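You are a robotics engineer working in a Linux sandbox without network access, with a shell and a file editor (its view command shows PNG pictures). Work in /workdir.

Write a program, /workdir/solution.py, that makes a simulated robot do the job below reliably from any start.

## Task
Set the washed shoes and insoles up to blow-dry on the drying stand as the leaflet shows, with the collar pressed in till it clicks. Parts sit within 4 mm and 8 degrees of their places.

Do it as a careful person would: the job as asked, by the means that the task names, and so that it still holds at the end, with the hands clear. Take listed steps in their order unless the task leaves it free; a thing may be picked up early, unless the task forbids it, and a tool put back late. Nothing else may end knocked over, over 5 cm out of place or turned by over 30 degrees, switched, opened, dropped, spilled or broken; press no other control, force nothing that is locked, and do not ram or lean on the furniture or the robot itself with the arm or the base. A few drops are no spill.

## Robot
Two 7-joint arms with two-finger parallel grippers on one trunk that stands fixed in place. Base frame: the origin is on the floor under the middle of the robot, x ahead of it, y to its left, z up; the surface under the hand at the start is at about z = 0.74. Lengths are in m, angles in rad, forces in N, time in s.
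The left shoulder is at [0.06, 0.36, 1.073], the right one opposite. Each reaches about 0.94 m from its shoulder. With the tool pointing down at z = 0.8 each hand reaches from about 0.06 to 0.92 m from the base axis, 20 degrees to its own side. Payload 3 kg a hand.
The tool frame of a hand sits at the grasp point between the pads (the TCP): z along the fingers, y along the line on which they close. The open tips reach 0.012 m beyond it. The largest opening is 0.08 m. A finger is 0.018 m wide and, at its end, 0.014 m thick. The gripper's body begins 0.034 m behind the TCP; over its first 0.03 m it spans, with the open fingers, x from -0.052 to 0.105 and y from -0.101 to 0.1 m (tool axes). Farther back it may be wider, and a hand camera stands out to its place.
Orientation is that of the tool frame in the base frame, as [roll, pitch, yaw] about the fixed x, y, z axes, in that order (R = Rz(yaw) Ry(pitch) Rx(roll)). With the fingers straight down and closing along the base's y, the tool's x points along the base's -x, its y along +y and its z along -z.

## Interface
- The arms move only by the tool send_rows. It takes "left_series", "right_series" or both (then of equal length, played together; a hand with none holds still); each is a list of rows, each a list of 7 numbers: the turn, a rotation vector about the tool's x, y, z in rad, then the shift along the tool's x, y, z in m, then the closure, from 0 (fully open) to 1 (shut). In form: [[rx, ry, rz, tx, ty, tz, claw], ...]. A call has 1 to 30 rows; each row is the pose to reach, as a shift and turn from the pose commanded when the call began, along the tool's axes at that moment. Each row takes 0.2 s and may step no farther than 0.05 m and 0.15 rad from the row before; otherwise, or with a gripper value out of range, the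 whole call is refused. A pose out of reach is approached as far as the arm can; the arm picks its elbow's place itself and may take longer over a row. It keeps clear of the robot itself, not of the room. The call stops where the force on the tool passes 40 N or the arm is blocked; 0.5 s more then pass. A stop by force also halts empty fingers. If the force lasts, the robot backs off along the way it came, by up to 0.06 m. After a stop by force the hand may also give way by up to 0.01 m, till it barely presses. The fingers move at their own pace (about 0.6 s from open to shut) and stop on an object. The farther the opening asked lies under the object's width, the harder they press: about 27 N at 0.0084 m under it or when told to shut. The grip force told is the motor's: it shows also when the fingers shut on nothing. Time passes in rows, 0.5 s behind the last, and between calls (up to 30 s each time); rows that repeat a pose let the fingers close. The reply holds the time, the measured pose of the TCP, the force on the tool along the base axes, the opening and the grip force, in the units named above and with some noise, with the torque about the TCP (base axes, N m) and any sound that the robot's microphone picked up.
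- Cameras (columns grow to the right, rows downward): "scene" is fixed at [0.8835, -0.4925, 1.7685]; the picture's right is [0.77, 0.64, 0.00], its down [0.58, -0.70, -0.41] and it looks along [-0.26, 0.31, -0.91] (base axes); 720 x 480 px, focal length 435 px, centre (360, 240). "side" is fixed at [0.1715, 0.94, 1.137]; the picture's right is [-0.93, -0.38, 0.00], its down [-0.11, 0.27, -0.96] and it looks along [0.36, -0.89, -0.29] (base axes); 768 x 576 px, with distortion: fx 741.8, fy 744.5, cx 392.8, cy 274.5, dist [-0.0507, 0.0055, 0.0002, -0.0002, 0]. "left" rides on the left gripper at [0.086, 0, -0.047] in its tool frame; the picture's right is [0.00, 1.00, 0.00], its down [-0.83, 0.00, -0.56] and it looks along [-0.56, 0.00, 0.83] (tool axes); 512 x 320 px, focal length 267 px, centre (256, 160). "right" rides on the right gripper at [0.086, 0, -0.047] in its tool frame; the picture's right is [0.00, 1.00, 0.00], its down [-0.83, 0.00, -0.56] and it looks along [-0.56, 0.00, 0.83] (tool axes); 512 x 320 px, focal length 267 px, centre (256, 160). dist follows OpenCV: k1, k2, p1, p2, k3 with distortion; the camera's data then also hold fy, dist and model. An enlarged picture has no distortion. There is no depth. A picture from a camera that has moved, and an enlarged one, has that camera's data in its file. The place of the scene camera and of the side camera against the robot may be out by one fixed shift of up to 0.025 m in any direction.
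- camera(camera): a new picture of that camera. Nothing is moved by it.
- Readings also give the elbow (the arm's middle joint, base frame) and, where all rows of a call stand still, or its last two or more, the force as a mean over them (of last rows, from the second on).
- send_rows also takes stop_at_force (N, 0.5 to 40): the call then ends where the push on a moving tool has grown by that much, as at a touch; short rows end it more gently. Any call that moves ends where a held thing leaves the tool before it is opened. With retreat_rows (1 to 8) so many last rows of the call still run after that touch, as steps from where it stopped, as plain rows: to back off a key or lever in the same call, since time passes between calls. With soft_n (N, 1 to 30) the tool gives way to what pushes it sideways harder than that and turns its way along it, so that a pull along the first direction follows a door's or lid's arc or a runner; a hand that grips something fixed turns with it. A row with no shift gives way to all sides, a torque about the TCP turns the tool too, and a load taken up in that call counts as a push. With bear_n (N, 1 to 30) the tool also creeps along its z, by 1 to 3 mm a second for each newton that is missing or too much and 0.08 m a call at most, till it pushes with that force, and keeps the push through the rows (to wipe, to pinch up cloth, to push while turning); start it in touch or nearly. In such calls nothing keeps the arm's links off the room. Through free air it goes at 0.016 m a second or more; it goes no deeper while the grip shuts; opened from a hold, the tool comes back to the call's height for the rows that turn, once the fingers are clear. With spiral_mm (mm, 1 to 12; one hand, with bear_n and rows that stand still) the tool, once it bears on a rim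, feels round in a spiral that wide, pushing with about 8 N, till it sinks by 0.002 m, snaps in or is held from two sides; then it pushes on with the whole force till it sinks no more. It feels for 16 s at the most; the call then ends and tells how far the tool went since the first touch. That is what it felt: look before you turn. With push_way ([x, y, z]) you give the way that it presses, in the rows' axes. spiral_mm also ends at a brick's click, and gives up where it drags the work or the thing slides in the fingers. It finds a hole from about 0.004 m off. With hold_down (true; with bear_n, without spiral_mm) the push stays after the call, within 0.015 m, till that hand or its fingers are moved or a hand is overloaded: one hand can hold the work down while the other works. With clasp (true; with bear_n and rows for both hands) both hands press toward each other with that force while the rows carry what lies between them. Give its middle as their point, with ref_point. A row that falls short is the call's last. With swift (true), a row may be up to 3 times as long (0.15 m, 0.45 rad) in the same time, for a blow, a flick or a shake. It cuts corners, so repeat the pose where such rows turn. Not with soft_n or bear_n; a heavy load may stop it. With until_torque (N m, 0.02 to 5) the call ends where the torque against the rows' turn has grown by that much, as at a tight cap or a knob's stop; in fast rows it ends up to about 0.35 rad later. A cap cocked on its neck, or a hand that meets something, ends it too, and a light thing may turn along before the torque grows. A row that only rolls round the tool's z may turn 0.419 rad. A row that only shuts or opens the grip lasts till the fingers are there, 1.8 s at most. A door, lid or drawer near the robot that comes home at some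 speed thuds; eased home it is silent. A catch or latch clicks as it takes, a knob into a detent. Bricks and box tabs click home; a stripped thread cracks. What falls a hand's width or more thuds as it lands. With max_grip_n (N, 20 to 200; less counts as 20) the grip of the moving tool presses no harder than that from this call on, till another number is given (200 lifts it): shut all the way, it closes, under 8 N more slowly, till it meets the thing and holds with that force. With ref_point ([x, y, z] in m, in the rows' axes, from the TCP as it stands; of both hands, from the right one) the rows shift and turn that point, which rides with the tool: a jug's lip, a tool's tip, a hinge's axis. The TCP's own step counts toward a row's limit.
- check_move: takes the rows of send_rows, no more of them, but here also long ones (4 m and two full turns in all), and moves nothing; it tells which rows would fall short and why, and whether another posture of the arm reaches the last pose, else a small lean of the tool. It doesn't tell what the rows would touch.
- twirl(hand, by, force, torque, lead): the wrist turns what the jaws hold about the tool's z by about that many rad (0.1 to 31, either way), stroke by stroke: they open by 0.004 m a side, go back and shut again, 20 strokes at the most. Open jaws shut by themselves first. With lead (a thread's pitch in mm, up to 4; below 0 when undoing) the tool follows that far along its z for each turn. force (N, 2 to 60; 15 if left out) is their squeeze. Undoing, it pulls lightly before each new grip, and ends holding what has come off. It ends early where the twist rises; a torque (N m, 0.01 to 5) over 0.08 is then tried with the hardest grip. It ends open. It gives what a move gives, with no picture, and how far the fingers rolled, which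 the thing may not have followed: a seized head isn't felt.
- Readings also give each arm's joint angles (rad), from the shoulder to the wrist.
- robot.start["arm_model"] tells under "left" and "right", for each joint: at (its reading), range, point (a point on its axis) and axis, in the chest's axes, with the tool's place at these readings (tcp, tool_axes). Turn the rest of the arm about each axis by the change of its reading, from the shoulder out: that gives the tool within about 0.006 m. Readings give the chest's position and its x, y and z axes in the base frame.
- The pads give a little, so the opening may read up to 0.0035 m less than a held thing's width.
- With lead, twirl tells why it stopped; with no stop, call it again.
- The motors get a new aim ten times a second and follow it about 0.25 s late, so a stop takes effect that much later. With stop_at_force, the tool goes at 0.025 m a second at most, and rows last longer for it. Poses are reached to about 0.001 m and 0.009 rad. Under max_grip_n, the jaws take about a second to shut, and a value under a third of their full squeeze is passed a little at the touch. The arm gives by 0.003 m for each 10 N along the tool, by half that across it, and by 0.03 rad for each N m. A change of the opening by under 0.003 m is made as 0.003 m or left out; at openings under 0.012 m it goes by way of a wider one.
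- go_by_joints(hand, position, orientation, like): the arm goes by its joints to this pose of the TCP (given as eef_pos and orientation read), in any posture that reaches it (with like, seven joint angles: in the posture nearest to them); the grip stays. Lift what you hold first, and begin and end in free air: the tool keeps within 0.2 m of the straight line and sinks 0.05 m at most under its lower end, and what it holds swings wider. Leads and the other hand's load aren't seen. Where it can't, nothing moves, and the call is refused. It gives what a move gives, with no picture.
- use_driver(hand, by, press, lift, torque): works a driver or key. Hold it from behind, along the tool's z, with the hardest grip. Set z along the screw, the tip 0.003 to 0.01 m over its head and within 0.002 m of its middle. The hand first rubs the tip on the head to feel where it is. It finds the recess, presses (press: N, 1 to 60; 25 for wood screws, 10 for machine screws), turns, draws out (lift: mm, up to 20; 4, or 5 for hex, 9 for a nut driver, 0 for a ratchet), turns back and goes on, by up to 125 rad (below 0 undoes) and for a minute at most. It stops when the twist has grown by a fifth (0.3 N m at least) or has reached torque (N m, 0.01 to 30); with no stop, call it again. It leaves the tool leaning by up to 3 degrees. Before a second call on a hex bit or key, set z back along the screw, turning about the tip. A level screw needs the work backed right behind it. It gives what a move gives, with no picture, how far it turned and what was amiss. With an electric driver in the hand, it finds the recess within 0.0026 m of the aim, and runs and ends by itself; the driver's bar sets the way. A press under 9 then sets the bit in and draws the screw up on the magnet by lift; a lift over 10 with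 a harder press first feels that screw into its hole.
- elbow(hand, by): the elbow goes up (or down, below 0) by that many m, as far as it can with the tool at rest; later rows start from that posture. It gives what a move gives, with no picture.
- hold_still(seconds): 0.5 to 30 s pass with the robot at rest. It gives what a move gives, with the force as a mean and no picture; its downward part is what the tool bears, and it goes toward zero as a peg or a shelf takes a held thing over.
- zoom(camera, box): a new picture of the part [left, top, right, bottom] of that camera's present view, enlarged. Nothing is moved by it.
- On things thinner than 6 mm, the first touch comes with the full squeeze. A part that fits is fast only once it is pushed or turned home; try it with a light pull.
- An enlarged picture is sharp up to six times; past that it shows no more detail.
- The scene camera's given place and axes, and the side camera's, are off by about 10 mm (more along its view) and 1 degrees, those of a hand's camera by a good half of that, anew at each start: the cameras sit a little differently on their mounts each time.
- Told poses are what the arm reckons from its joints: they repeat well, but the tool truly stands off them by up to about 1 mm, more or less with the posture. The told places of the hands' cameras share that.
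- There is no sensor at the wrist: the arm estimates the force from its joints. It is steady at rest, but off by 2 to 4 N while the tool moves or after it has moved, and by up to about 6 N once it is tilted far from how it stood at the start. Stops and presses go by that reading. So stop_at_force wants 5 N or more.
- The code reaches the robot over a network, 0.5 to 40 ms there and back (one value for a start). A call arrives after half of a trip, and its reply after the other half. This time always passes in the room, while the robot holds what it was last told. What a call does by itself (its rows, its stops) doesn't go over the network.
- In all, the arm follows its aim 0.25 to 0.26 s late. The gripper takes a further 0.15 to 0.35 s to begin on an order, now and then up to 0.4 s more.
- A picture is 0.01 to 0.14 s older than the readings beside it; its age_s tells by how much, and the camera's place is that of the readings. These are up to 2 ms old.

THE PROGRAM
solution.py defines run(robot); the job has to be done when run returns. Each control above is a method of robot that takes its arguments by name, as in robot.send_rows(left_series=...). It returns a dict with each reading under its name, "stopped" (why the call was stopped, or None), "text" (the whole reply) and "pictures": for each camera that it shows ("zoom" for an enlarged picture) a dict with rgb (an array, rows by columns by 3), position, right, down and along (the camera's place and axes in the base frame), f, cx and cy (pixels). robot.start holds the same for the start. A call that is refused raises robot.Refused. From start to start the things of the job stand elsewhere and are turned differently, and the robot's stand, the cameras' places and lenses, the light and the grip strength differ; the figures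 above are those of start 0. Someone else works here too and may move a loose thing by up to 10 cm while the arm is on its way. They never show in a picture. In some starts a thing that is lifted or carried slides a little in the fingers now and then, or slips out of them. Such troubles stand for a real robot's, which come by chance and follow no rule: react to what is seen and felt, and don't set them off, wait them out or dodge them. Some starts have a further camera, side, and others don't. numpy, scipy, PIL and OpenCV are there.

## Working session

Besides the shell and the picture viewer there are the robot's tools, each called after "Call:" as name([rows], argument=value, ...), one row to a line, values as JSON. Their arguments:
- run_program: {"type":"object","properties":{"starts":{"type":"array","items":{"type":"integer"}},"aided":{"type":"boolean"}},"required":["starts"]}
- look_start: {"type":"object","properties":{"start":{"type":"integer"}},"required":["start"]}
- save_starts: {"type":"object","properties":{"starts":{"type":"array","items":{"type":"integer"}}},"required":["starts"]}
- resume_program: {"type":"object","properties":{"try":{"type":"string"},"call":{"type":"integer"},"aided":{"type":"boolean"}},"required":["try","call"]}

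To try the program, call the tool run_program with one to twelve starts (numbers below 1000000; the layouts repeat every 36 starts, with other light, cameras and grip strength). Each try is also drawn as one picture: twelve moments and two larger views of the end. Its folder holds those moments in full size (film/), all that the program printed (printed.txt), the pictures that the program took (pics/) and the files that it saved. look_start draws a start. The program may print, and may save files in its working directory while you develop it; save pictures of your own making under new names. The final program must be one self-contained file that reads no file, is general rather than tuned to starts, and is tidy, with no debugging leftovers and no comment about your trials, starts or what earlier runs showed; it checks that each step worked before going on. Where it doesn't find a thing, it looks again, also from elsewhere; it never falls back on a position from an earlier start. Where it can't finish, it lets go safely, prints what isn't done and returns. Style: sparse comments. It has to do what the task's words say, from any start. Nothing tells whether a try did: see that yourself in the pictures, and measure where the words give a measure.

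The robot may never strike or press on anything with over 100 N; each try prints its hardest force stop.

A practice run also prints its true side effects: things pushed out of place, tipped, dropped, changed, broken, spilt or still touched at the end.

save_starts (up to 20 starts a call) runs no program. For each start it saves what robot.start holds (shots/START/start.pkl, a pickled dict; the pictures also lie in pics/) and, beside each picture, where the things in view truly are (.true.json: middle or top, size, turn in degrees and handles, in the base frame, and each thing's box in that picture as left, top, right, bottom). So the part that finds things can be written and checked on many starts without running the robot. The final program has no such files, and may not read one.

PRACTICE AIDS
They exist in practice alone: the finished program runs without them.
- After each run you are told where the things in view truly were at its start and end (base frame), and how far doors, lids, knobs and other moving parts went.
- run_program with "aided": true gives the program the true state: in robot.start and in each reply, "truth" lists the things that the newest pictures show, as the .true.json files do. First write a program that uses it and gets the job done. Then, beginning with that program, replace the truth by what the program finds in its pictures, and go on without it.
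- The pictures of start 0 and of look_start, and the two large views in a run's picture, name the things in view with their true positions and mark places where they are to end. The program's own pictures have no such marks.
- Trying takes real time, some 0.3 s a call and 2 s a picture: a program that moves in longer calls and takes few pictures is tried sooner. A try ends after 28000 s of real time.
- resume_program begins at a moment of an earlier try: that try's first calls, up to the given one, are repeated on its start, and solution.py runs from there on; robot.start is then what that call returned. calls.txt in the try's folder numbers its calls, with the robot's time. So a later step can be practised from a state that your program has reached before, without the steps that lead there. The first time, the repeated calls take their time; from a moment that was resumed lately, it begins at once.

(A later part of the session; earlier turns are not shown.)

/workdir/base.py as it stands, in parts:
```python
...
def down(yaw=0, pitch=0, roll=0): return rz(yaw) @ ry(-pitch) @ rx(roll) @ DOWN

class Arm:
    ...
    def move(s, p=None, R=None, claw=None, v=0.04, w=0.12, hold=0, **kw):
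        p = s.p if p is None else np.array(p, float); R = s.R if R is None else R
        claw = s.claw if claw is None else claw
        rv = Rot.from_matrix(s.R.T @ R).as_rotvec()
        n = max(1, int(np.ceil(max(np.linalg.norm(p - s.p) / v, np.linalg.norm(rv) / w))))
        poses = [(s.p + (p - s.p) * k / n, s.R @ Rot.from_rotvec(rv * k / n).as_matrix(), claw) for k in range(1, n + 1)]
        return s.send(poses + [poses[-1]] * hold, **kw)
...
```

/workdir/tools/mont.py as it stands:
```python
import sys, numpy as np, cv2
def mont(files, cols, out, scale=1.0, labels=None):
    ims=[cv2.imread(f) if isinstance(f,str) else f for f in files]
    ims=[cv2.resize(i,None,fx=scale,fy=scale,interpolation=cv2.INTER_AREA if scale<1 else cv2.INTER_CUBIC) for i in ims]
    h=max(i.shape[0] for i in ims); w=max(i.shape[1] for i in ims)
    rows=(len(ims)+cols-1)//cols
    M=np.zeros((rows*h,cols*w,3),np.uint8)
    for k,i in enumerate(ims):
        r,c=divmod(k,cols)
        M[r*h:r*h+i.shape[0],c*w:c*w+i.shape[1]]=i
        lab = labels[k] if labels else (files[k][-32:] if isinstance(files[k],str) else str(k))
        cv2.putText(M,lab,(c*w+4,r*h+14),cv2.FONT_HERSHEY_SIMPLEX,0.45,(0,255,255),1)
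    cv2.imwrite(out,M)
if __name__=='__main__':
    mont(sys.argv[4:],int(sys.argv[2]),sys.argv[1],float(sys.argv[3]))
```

View /workdir/tmp/a.png

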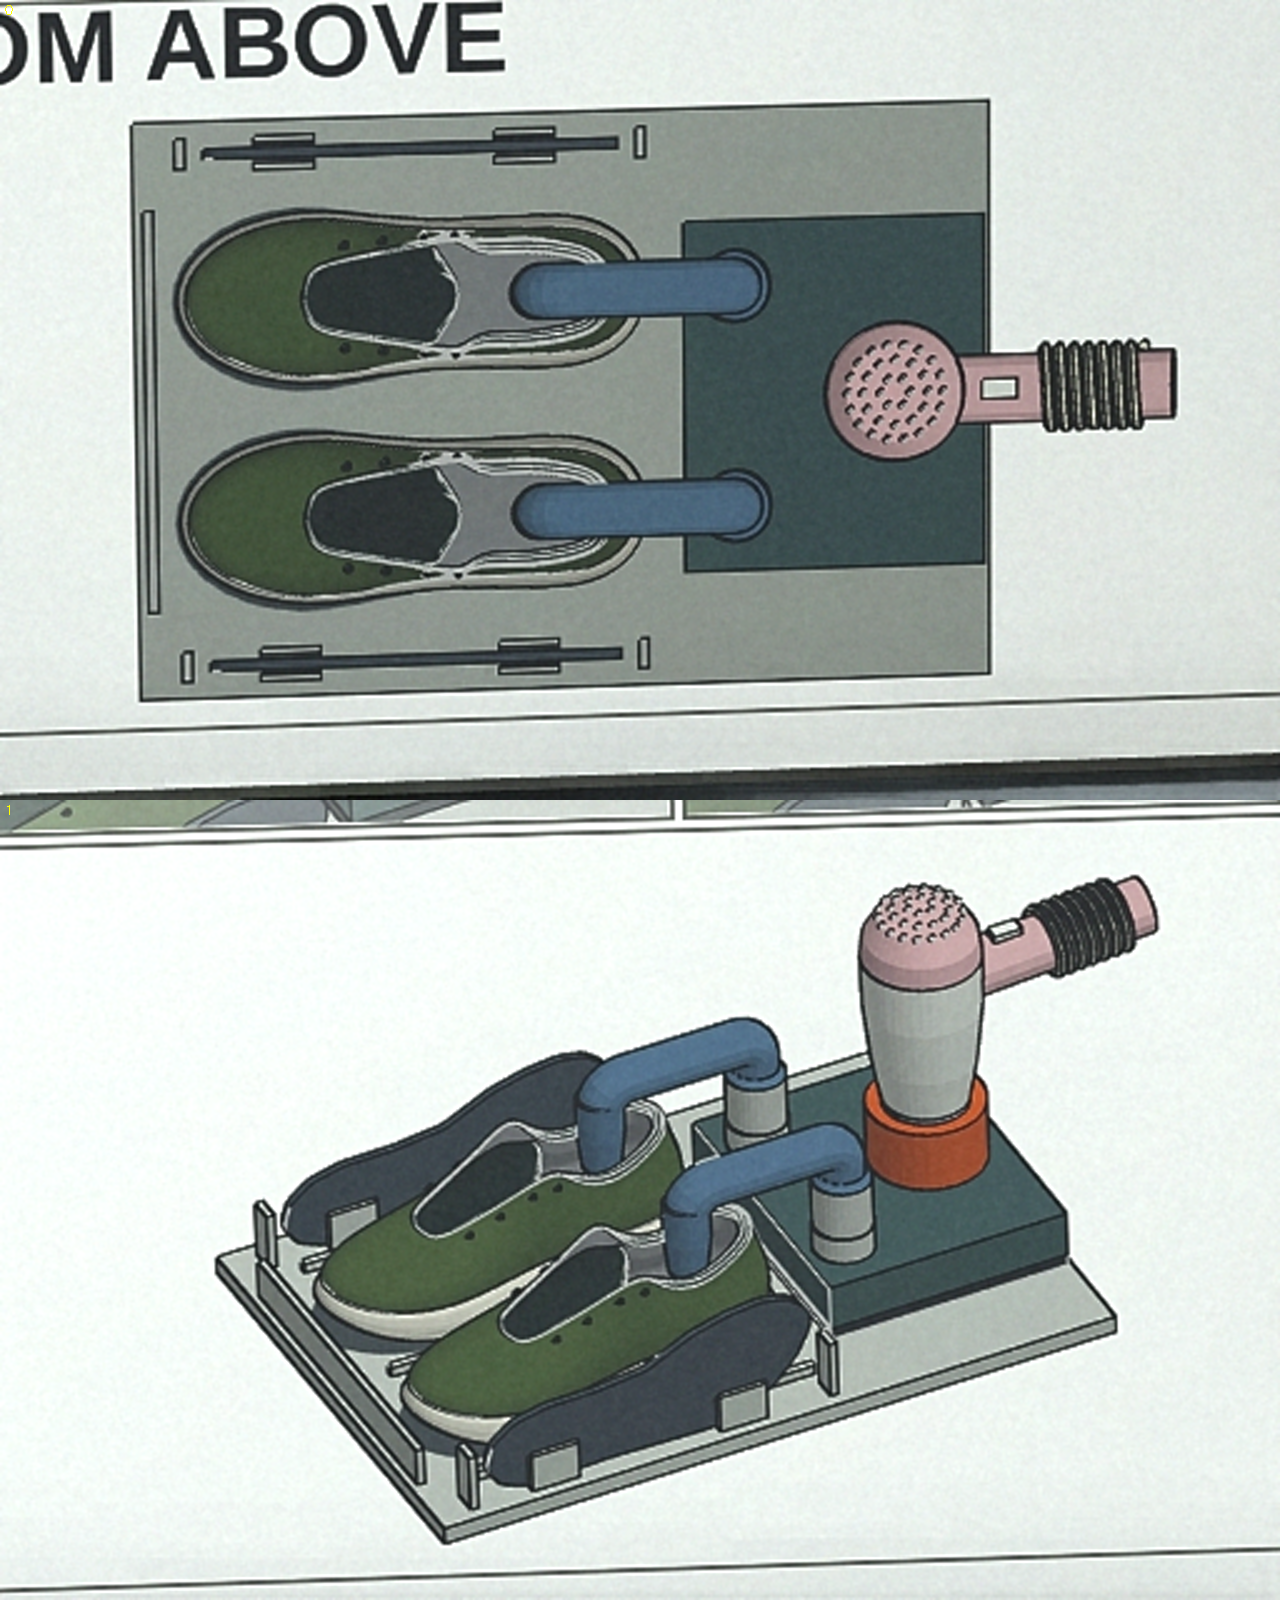

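View /workdir/tmp/b.png

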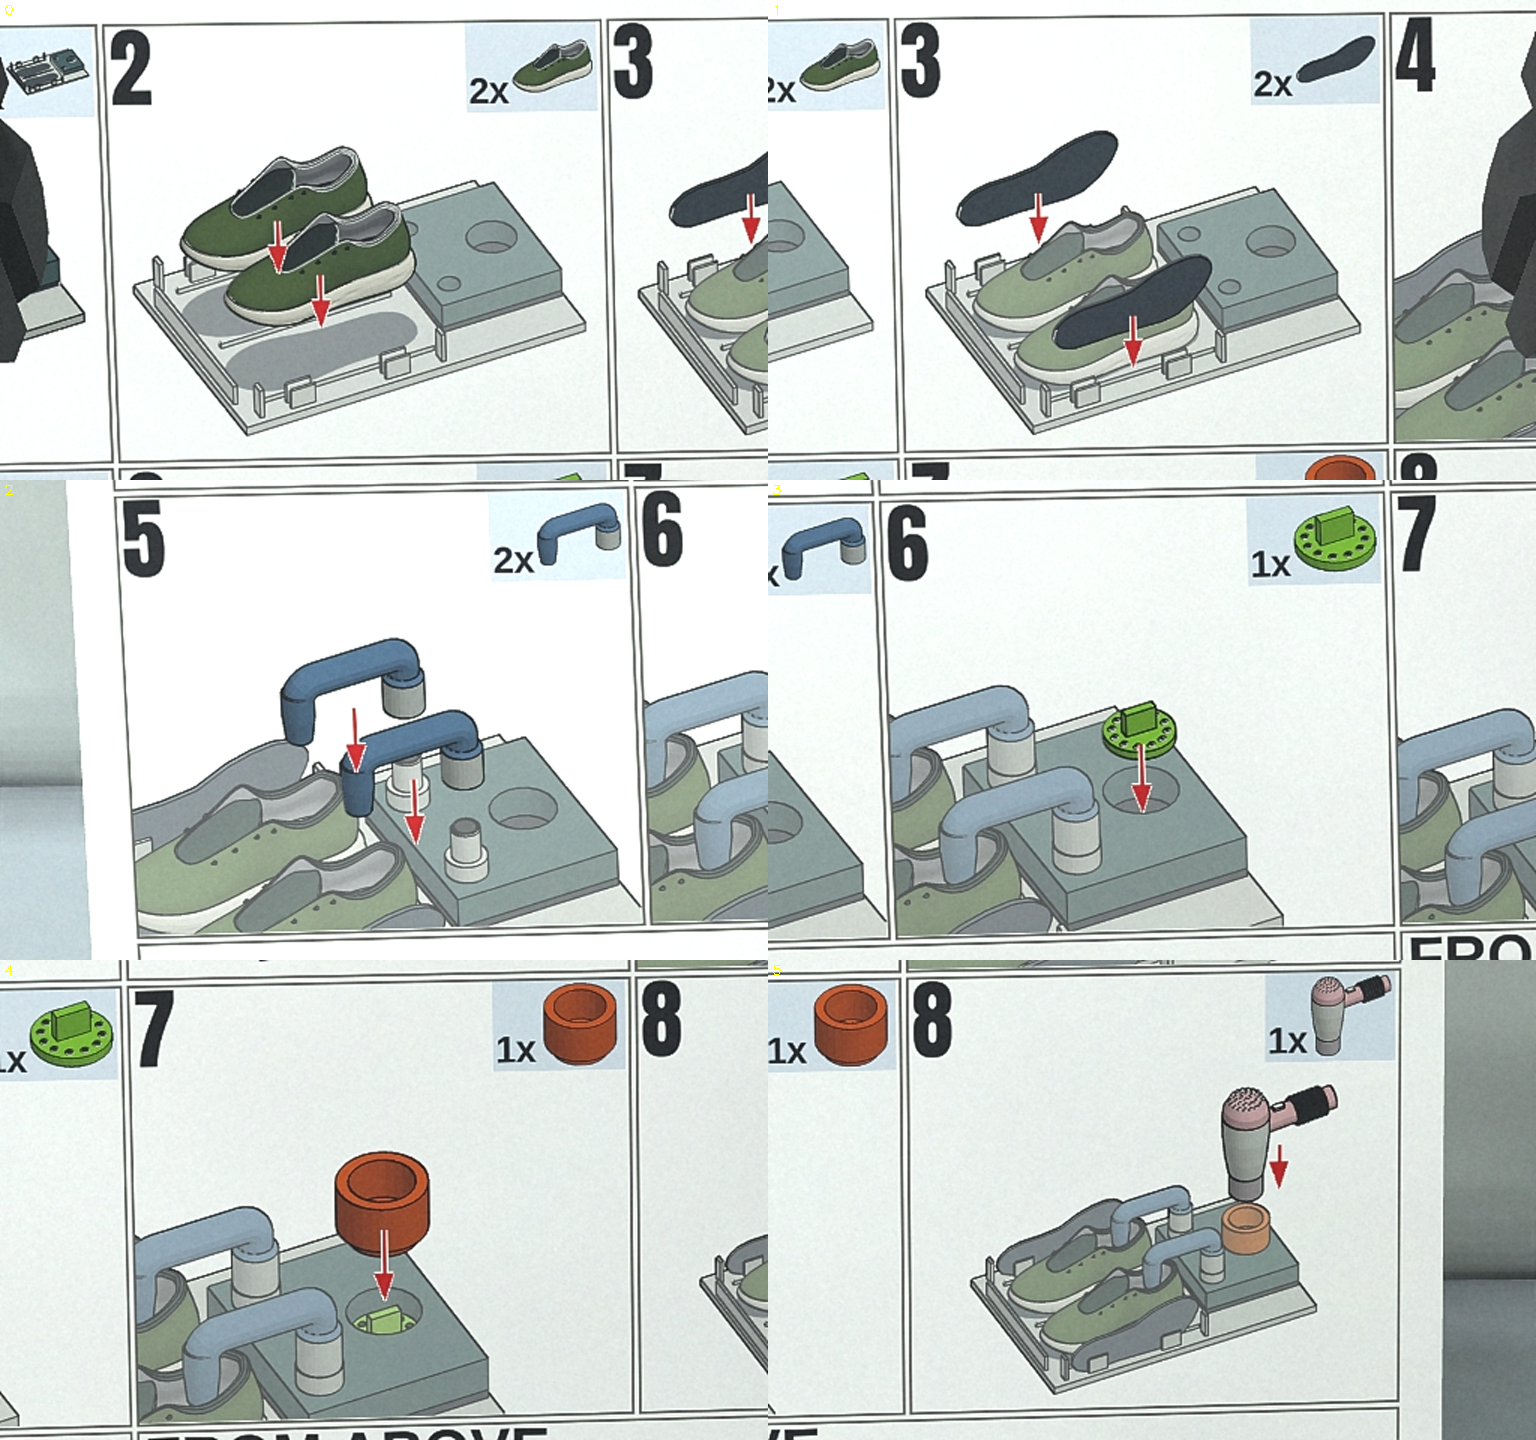

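View /workdir/tmp/c.png

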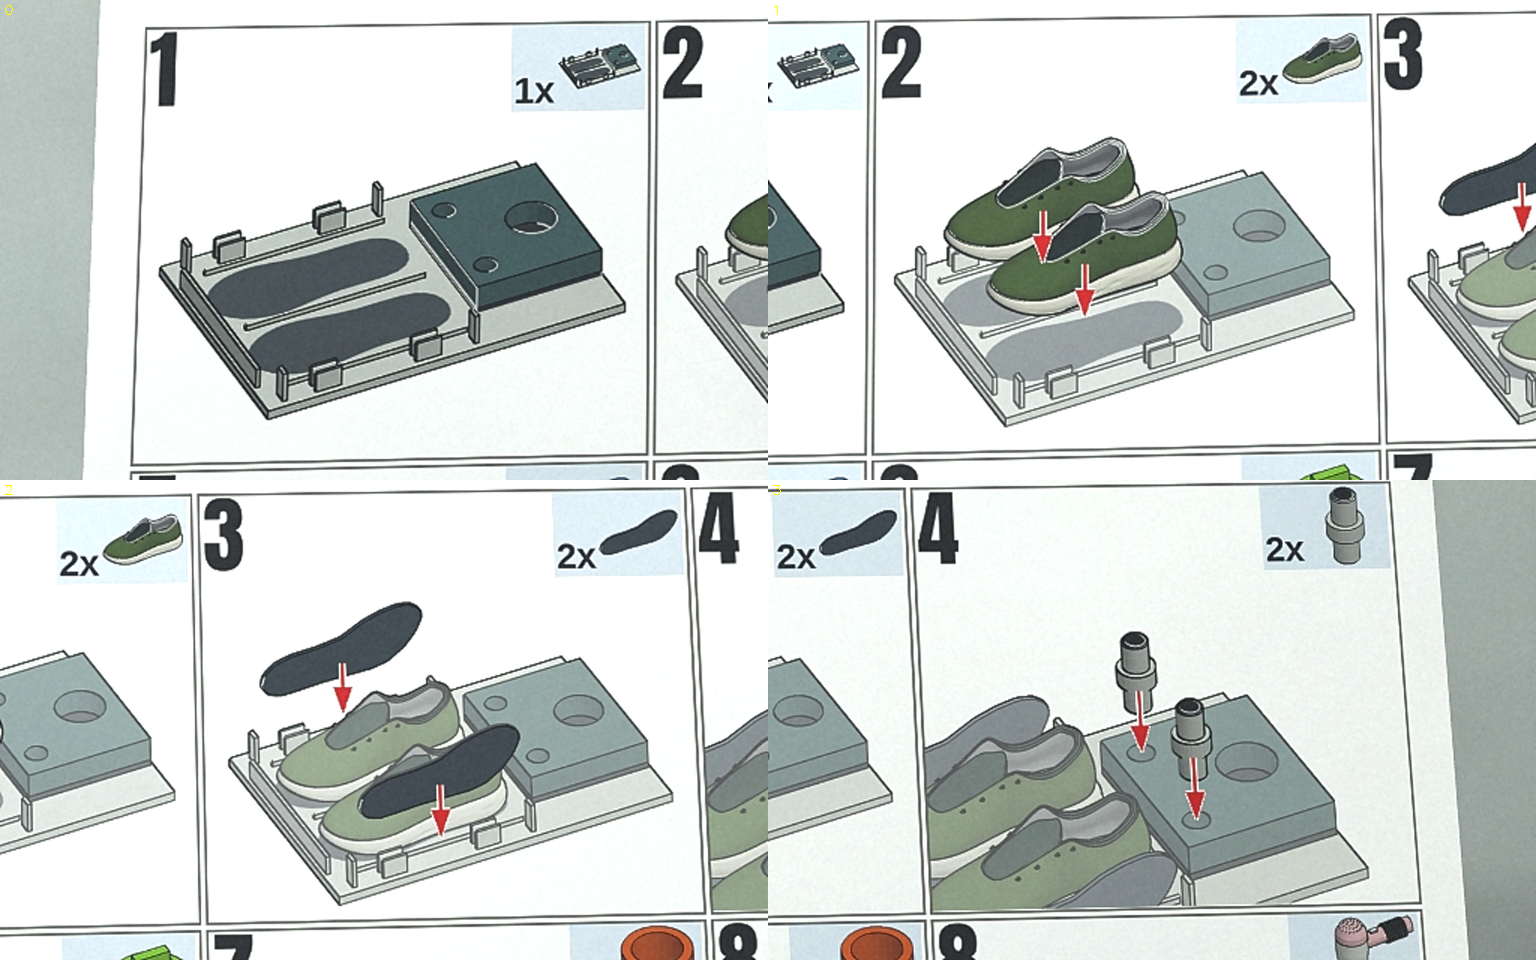

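```bash
cd /workdir; cat >> base.py <<'EOF'

CAM_P = np.array([0.086, 0, -0.047])
CAM_R = np.array([[0, 1, 0], [-0.8271, 0, -0.5621], [-0.5621, 0, 0.8271]]).T
def view_pose(target, dist, az, el):
    """camera looks at target along azimuth az, el below the horizon"""
    R = down(az, np.pi / 2 - el - np.arcsin(0.5621))
    c = np.array(target) - dist * (R @ CAM_R[:, 2])
    return c - R @ CAM_P, R
def proj(p, X):
    d = np.array(X) - p['position']
    return np.stack([d @ p['right'], d @ p['down']], -1) / (d @ p['along'])[..., None] * p['f'] + [p['cx'], p['cy']]
def zoom_at(robot, arm, X, half):
    c = arm.mp + arm.mR @ CAM_P; Rc = arm.mR @ CAM_R
    d = Rc.T @ (np.array(X) - c)
    u, v = 256 + 266.7 * d[0] / d[2], 160 + 266.7 * d[1] / d[2]
    h = max(266.7 * half / d[2], 27); w = h * 1.6
    h = min(h, 160); w = min(w, 256)
    u = np.clip(u, w, 512 - w); v = np.clip(v, h, 320 - h)
    return robot.zoom(camera=arm.name, box=[float(u - w), float(v - h), float(u + w), float(v + h)])
EOF
cat > exp1.py <<'EOF'
import time
def rows_to(A, poses):
    return [[float(x) for x in [*Rot.from_matrix(A.R.T @ R).as_rotvec(), *(A.R.T @ (np.array(p) - A.p)), 0]] for p, R in poses]
def run(robot):
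    L = Arm(robot, 'left'); R = Arm(robot, 'right')
    for tilt in (0, 0.3, 0.6):
        t = time.time()
        r = robot.check_move(left_series=rows_to(L, [([x, 0.36, 0.8], down(0, tilt)) for x in np.arange(0.8, 1.02, 0.02)]))
        print(tilt, time.time() - t, r)
    r = robot.check_move(left_series=rows_to(L, [([0.6, 0.2, 0.9], down(a)) for a in np.arange(0, 6, 0.4)]))
    print(r)
    r = robot.check_move(left_series=rows_to(L, [([0.6, 0.2, 0.9], down(-a)) for a in np.arange(0, 6, 0.4)]))
    print(r)
    L.move([0.55, 0.12, 1.05], down(0))
    p, Rm = view_pose([0.55, 0.12, 1.10], 0.45, np.pi / 2, 0.0)
    print(robot.check_move(right_series=rows_to(R, [(p, Rm)])))
    t = time.time()
    r = R.move(p, Rm, hold=2); print(r['text'], time.time() - t)
    for a in (0, -np.pi / 2, np.pi / 2):
        r = L.move(None, down(a), hold=2)
        t = time.time()
        zoom_at(robot, R, [0.55, 0.12, 1.15], 0.16); print('zoom time', time.time() - t)
        zoom_at(robot, R, [0.55, 0.12, 1.08], 0.07)
    r = L.move(None, None, claw=1, hold=5); print(r['text'])
    zoom_at(robot, R, [0.55, 0.12, 1.07], 0.04)
    robot.camera(camera='left')
    r = L.move(None, down(0), claw=1, hold=5)
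    zoom_at(robot, R, [0.55, 0.12, 1.07], 0.04)
EOF
cat base.py exp1.py > solution.py
```

```text
(no output)
```

Call:
run_program(starts=[1], aided=true)

```text
start 1: the program ran to its end; ended at 24 s after 22 calls; force stops 0; side effects: none; picture: runs/005_start1/film.png
truly, at the start (base frame, m): drying stand middle [0.676, -0.043, 0.761], turned -94.0 degrees; washed green shoe middle [0.442, 0.276, 0.774], turned 86.0 degrees; washed insole middle [0.764, 0.294, 0.782], turned -93.0 degrees; pipe joiner middle [0.627, -0.291, 0.771], turned 7.0 degrees; air spout middle [0.588, -0.534, 0.768], turned -28.0 degrees; washed green shoe middle [0.639, 0.277, 0.774], turned -63.0 degrees; washed insole middle [0.804, 0.292, 0.782], turned -93.0 degrees; pipe joiner middle [0.45, -0.309, 0.771], turned 118.0 degrees; air spout middle [0.467, -0.064, 0.768], turned 178.0 degrees; scent cartridge middle [0.538, -0.296, 0.751], turned 53.0 degrees; travel hair dryer middle [0.765, -0.454, 0.761], turned 96.0 degrees; dryer collar middle [0.591, -0.429, 0.76], turned -85.0 degrees; wooden dryer holder middle [0.738, -0.29, 0.758], turned -90.0 degrees; wooden insole holder middle [0.785, 0.293, 0.76], turned -93.0 degrees; leaflet middle [0.917, -0.04, 0.873], turned -90.0 degrees
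truly, at the end (base frame, m): drying stand middle [0.676, -0.043, 0.761], turned -94.0 degrees; washed green shoe middle [0.442, 0.276, 0.774], turned 86.0 degrees; washed insole middle [0.764, 0.294, 0.782], turned -93.0 degrees; pipe joiner middle [0.627, -0.291, 0.771], turned 7.0 degrees; air spout middle [0.588, -0.534, 0.768], turned -28.0 degrees; washed green shoe middle [0.639, 0.277, 0.774], turned -63.0 degrees; washed insole middle [0.804, 0.292, 0.782], turned -93.0 degrees; pipe joiner middle [0.45, -0.309, 0.771], turned 118.0 degrees; air spout middle [0.467, -0.064, 0.768], turned 178.0 degrees; scent cartridge middle [0.538, -0.296, 0.751], turned 53.0 degrees; travel hair dryer middle [0.765, -0.454, 0.761], turned 96.0 degrees; dryer collar middle [0.591, -0.429, 0.76], turned -85.0 degrees; wooden insole holder middle [0.785, 0.293, 0.76], turned -93.0 degrees; wooden dryer holder middle [0.738, -0.29, 0.758], turned -90.0 degrees
: 53.0, 'tilt': 0, 'foot_top_z': [0.74, 0.763]}, {'name': 'travel hair dryer', 'centre': [0.765, -0.454, 0.761], 'size': [0.141, 0.056, 0.14], 'yaw': 96.0, 'tilt': 85, 'foot_top_z': [0.72, 0.803]}, {'name': 'dryer collar', 'centre': [0.591, -0.429, 0.76], 'size': [0.056, 0.056, 0.04], 'yaw': -85.0, 'tilt': 0, 'foot_top_z': [0.74, 0.78]}, {'name': 'wooden dryer holder', 'centre': [0.738, -0.29, 0.758], 'size': [0.09, 0.09, 0.036], 'yaw': -90.0, 'tilt': 0, 'foot_top_z': [0.74, 0.776]}, {'name': 'wooden insole holder', 'centre': [0.785, 0.293, 0.76], 'size': [0.2, 0.064, 0.04], 'yaw': -93.0, 'tilt': 0, 'foot_top_z': [0.74, 0.78]}], 'pictures': {}}
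time: 5.1
left_eef_pos: [0.5506, 0.1199, 1.0503]
left_orientation: [3.141, 0.0, -3.142]
left_contact_force: [-0.4, 0.5, -0.8]
left_mean force: [-0.47, 0.44, -0.77]
left_ft_torque: [-0.11, -0.13, -0.2]
left_finger_gap: 0.08
left_grip_force: 0.0
left_joint angles: [0.356, 0.016, 0.101, 2.105, -0.002, 1.021, 0.457]
left_elbow: [0.1391, 0.3219, 1.3882]
right_eef_pos: [0.5505, -0.243, 1.1449]
right_orientation: [-3.14, 0.979, -1.569]
right_contact_force: [3.0, -1.8, 2.5]
right_mean force: [1.39, -2.17, 1.97]
right_ft_torque: [-0.08, -0.11, 0.27]
right_finger_gap: 0.08
right_grip_force: 0.0
right_joint angles: [0.492, -0.18, -0.536, 2.215, 0.935, 1.297, -1.981]
right_elbow: [0.0919, -0.3912, 1.3971]
right joints allow a turn about the tool's z of: [4.014, -1.571]
chest position: [0.0, 0.0001, 1.0729]
chest axes: [[1.0, 0.0, 0.0], [0.0, 1.0, 0.0], [0.0, 0.0, 1.0]] 0.8101224899291992
zoom time 0.5268428325653076
zoom time 0.26924681663513184
zoom time 0.3445615768432617
time: 19.5
left_eef_pos: [0.5502, 0.1199, 1.0501]
left_orientation: [-3.142, 0.003, -1.571]
left_contact_force: [-1.5, 0.5, 0.2]
left_mean force: [-1.48, 0.44, 0.14]
left_ft_torque: [-0.22, -0.17, -0.05]
left_finger_gap: 0.0
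left_grip_force: 28.2
left_joint angles: [0.342, 0.016, 0.115, 2.105, -0.007, 1.021, 2.032]
left_elbow: [0.1391, 0.3219, 1.3882]
right_eef_pos: [0.5504, -0.2431, 1.145]
right_orientation: [-3.14, 0.979, -1.569]
right_contact_force: [3.0, -1.9, 2.5]
right_mean force: [2.97, -1.86, 2.5]
right_ft_torque: [-0.11, -0.12, 0.27]
right_finger_gap: 0.08
right_grip_force: 0.0
right_joint angles: [0.492, -0.18, -0.536, 2.215, 0.935, 1.297, -1.981]
right_elbow: [0.091, -0.391, 1.3972]
left joints allow a turn about the tool's z of: [5.585, 0.0]
chest position: [-0.0001, 0.0001, 1.0729]
chest axes: [[1.0, 0.0, 0.0], [0.0, 1.0, 0.0], [0.0, 0.0, 1.0]]
```

```bash
cd /workdir; ls runs; d=$(ls -d runs/*|tail -1); cat $d/printed.txt | cut -c1-900 | head -70; python3 tools/mont.py tmp/a.png 2 1.5 $d/pics/0*zoom.png $d/pics/0[1-9]*left.png
```

```text
001_start0
003_start0
004_start0
005_start1
0 0.22605609893798828 {'stopped': None, 'text': 'left hand would fall short: row 5, 6, 7, 8, 9, 10, 11 (row 5: the arm is stretched; short by 0.016 m and 0.0 rad; no clear posture reaches the last pose from here)', 'left hand would fall short': 'row 5, 6, 7, 8, 9, 10, 11 (row 5: the arm is stretched; short by 0.016 m and 0.0 rad; no clear posture reaches the last pose from here)', 'truth': [{'name': 'drying stand', 'centre': [0.676, -0.043, 0.761], 'size': [0.34, 0.23, 0.042], 'yaw': -94.0, 'tilt': 0, 'foot_top_z': [0.74, 0.782]}, {'name': 'washed green shoe', 'centre': [0.442, 0.276, 0.774], 'size': [0.185, 0.067, 0.068], 'yaw': 86.0, 'tilt': 0, 'foot_top_z': [0.74, 0.808]}, {'name': 'washed insole', 'centre': [0.764, 0.294, 0.782], 'size': [0.164, 0.004, 0.063], 'yaw': -93.0, 'tilt': 3, 'foot_top_z': [0.75, 0.813]}, {'name': 'pipe joiner', 'centre': [0.627, -0.291, 0.771], 'size': [0.0
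0.3 0.20426154136657715 {'stopped': None, 'text': 'left hand would fall short: row 8, 9, 10, 11 (row 8: the arm is stretched; short by 0.023 m and 0.0 rad; no clear posture reaches the last pose from here)', 'left hand would fall short': 'row 8, 9, 10, 11 (row 8: the arm is stretched; short by 0.023 m and 0.0 rad; no clear posture reaches the last pose from here)', 'truth': [{'name': 'drying stand', 'centre': [0.676, -0.043, 0.761], 'size': [0.34, 0.23, 0.042], 'yaw': -94.0, 'tilt': 0, 'foot_top_z': [0.74, 0.782]}, {'name': 'washed green shoe', 'centre': [0.442, 0.276, 0.774], 'size': [0.185, 0.067, 0.068], 'yaw': 86.0, 'tilt': 0, 'foot_top_z': [0.74, 0.808]}, {'name': 'washed insole', 'centre': [0.764, 0.294, 0.782], 'size': [0.164, 0.004, 0.063], 'yaw': -93.0, 'tilt': 3, 'foot_top_z': [0.75, 0.813]}, {'name': 'pipe joiner', 'centre': [0.627, -0.291, 0.771], 'size': [0.029, 0.029, 0.062
0.6 0.21054792404174805 {'stopped': None, 'text': 'left hand would fall short: row 9, 10, 11 (row 9: the arm is stretched; short by 0.008 m and 0.0 rad; no clear posture reaches the last pose from here)', 'left hand would fall short': 'row 9, 10, 11 (row 9: the arm is stretched; short by 0.008 m and 0.0 rad; no clear posture reaches the last pose from here)', 'truth': [{'name': 'drying stand', 'centre': [0.676, -0.043, 0.761], 'size': [0.34, 0.23, 0.042], 'yaw': -94.0, 'tilt': 0, 'foot_top_z': [0.74, 0.782]}, {'name': 'washed green shoe', 'centre': [0.442, 0.276, 0.774], 'size': [0.185, 0.067, 0.068], 'yaw': 86.0, 'tilt': 0, 'foot_top_z': [0.74, 0.808]}, {'name': 'washed insole', 'centre': [0.764, 0.294, 0.782], 'size': [0.164, 0.004, 0.063], 'yaw': -93.0, 'tilt': 3, 'foot_top_z': [0.75, 0.813]}, {'name': 'pipe joiner', 'centre': [0.627, -0.291, 0.771], 'size': [0.029, 0.029, 0.062], 'ya
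{'stopped': None, 'text': 'left hand would fall short: row 8, 9 (row 8: joint 7 at its end (1 is at the shoulder); short by 0.0 m and 0.244 rad; another posture of the arm reaches the last pose)', 'left hand would fall short': 'row 8, 9 (row 8: joint 7 at its end (1 is at the shoulder); short by 0.0 m and 0.244 rad; another posture of the arm reaches the last pose)', 'truth': [{'name': 'drying stand', 'centre': [0.676, -0.043, 0.761], 'size': [0.34, 0.23, 0.042], 'yaw': -94.0, 'tilt': 0, 'foot_top_z': [0.74, 0.782]}, {'name': 'washed green shoe', 'centre': [0.442, 0.276, 0.774], 'size': [0.185, 0.067, 0.068], 'yaw': 86.0, 'tilt': 0, 'foot_top_z': [0.74, 0.808]}, {'name': 'washed insole', 'centre': [0.764, 0.294, 0.782], 'size': [0.164, 0.004, 0.063], 'yaw': -93.0, 'tilt': 3, 'foot_top_z': [0.75, 0.813]}, {'name': 'pipe joiner', 'centre': [0.627, -0.291, 0.771], 'size': [0.029, 0.029, 0.0
{'stopped': None, 'text': 'left hand would fall short: row 9, 10 (row 9: joint 7 at its end (1 is at the shoulder); short by 0.0 m and 0.506 rad; another posture of the arm reaches the last pose)', 'left hand would fall short': 'row 9, 10 (row 9: joint 7 at its end (1 is at the shoulder); short by 0.0 m and 0.506 rad; another posture of the arm reaches the last pose)', 'truth': [{'name': 'drying stand', 'centre': [0.676, -0.043, 0.761], 'size': [0.34, 0.23, 0.042], 'yaw': -94.0, 'tilt': 0, 'foot_top_z': [0.74, 0.782]}, {'name': 'washed green shoe', 'centre': [0.442, 0.276, 0.774], 'size': [0.185, 0.067, 0.068], 'yaw': 86.0, 'tilt': 0, 'foot_top_z': [0.74, 0.808]}, {'name': 'washed insole', 'centre': [0.764, 0.294, 0.782], 'size': [0.164, 0.004, 0.063], 'yaw': -93.0, 'tilt': 3, 'foot_top_z': [0.75, 0.813]}, {'name': 'pipe joiner', 'centre': [0.627, -0.291, 0.771], 'size': [0.029, 0.029, 0
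{'stopped': None, 'text': 'every row is in reach', 'every row is in reach': '', 'truth': [{'name': 'drying stand', 'centre': [0.676, -0.043, 0.761], 'size': [0.34, 0.23, 0.042], 'yaw': -94.0, 'tilt': 0, 'foot_top_z': [0.74, 0.782]}, {'name': 'washed green shoe', 'centre': [0.442, 0.276, 0.774], 'size': [0.185, 0.067, 0.068], 'yaw': 86.0, 'tilt': 0, 'foot_top_z': [0.74, 0.808]}, {'name': 'washed insole', 'centre': [0.764, 0.294, 0.782], 'size': [0.164, 0.004, 0.063], 'yaw': -93.0, 'tilt': 3, 'foot_top_z': [0.75, 0.813]}, {'name': 'pipe joiner', 'centre': [0.627, -0.291, 0.771], 'size': [0.029, 0.029, 0.062], 'yaw': 7.0, 'tilt': 0, 'foot_top_z': [0.74, 0.802]}, {'name': 'air spout', 'centre': [0.588, -0.534, 0.768], 'size': [0.103, 0.028, 0.057], 'yaw': -28.0, 'tilt': 0, 'foot_top_z': [0.74, 0.797]}, {'name': 'washed green shoe', 'centre': [0.639, 0.277, 0.774], 'size': [0.185, 0.067, 0.06
time: 5.1
left_eef_pos: [0.5506, 0.1199, 1.0503]
left_orientation: [3.141, 0.0, -3.142]
left_contact_force: [-0.4, 0.5, -0.8]
left_mean force: [-0.47, 0.44, -0.77]
left_ft_torque: [-0.11, -0.13, -0.2]
left_finger_gap: 0.08
left_grip_force: 0.0
left_joint angles: [0.356, 0.016, 0.101, 2.105, -0.002, 1.021, 0.457]
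left_elbow: [0.1391, 0.3219, 1.3882]
right_eef_pos: [0.5505, -0.243, 1.1449]
right_orientation: [-3.14, 0.979, -1.569]
right_contact_force: [3.0, -1.8, 2.5]
right_mean force: [1.39, -2.17, 1.97]
right_ft_torque: [-0.08, -0.11, 0.27]
right_finger_gap: 0.08
right_grip_force: 0.0
right_joint angles: [0.492, -0.18, -0.536, 2.215, 0.935, 1.297, -1.981]
right_elbow: [0.0919, -0.3912, 1.3971]
right joints allow a turn about the tool's z of: [4.014, -1.571]
chest position: [0.0, 0.0001, 1.0729]
chest axes: [[1.0, 0.0, 0.0], [0.0, 1.0, 0.0], [0.0, 0.0, 1.0]] 0.8101224899291992
zoom time 0.5268428325653076
zoom time 0.26924681663513184
zoom time 0.3445615768432617
time: 19.5
left_eef_pos: [0.5502, 0.1199, 1.0501]
left_orientation: [-3.142, 0.003, -1.571]
left_contact_force: [-1.5, 0.5, 0.2]
left_mean force: [-1.48, 0.44, 0.14]
left_ft_torque: [-0.22, -0.17, -0.05]
left_finger_gap: 0.0
left_grip_force: 28.2
left_joint angles: [0.342, 0.016, 0.115, 2.105, -0.007, 1.021, 2.032]
left_elbow: [0.1391, 0.3219, 1.3882]
right_eef_pos: [0.5504, -0.2431, 1.145]
right_orientation: [-3.14, 0.979, -1.569]
right_contact_force: [3.0, -1.9, 2.5]
right_mean force: [2.97, -1.86, 2.5]
right_ft_torque: [-0.11, -0.12, 0.27]
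right_finger_gap: 0.08
right_grip_force: 0.0
right_joint angles: [0.492, -0.18, -0.536, 2.215, 0.935, 1.297, -1.981]
right_elbow: [0.091, -0.391, 1.3972]
left joints allow a turn about the tool's z of: [5.585, 0.0]
chest position: [-0.0001, 0.0001, 1.0729]
chest axes: [[1.0, 0.0, 0.0], [0.0, 1.0, 0.0], [0.0, 0.0, 1.0]]
```

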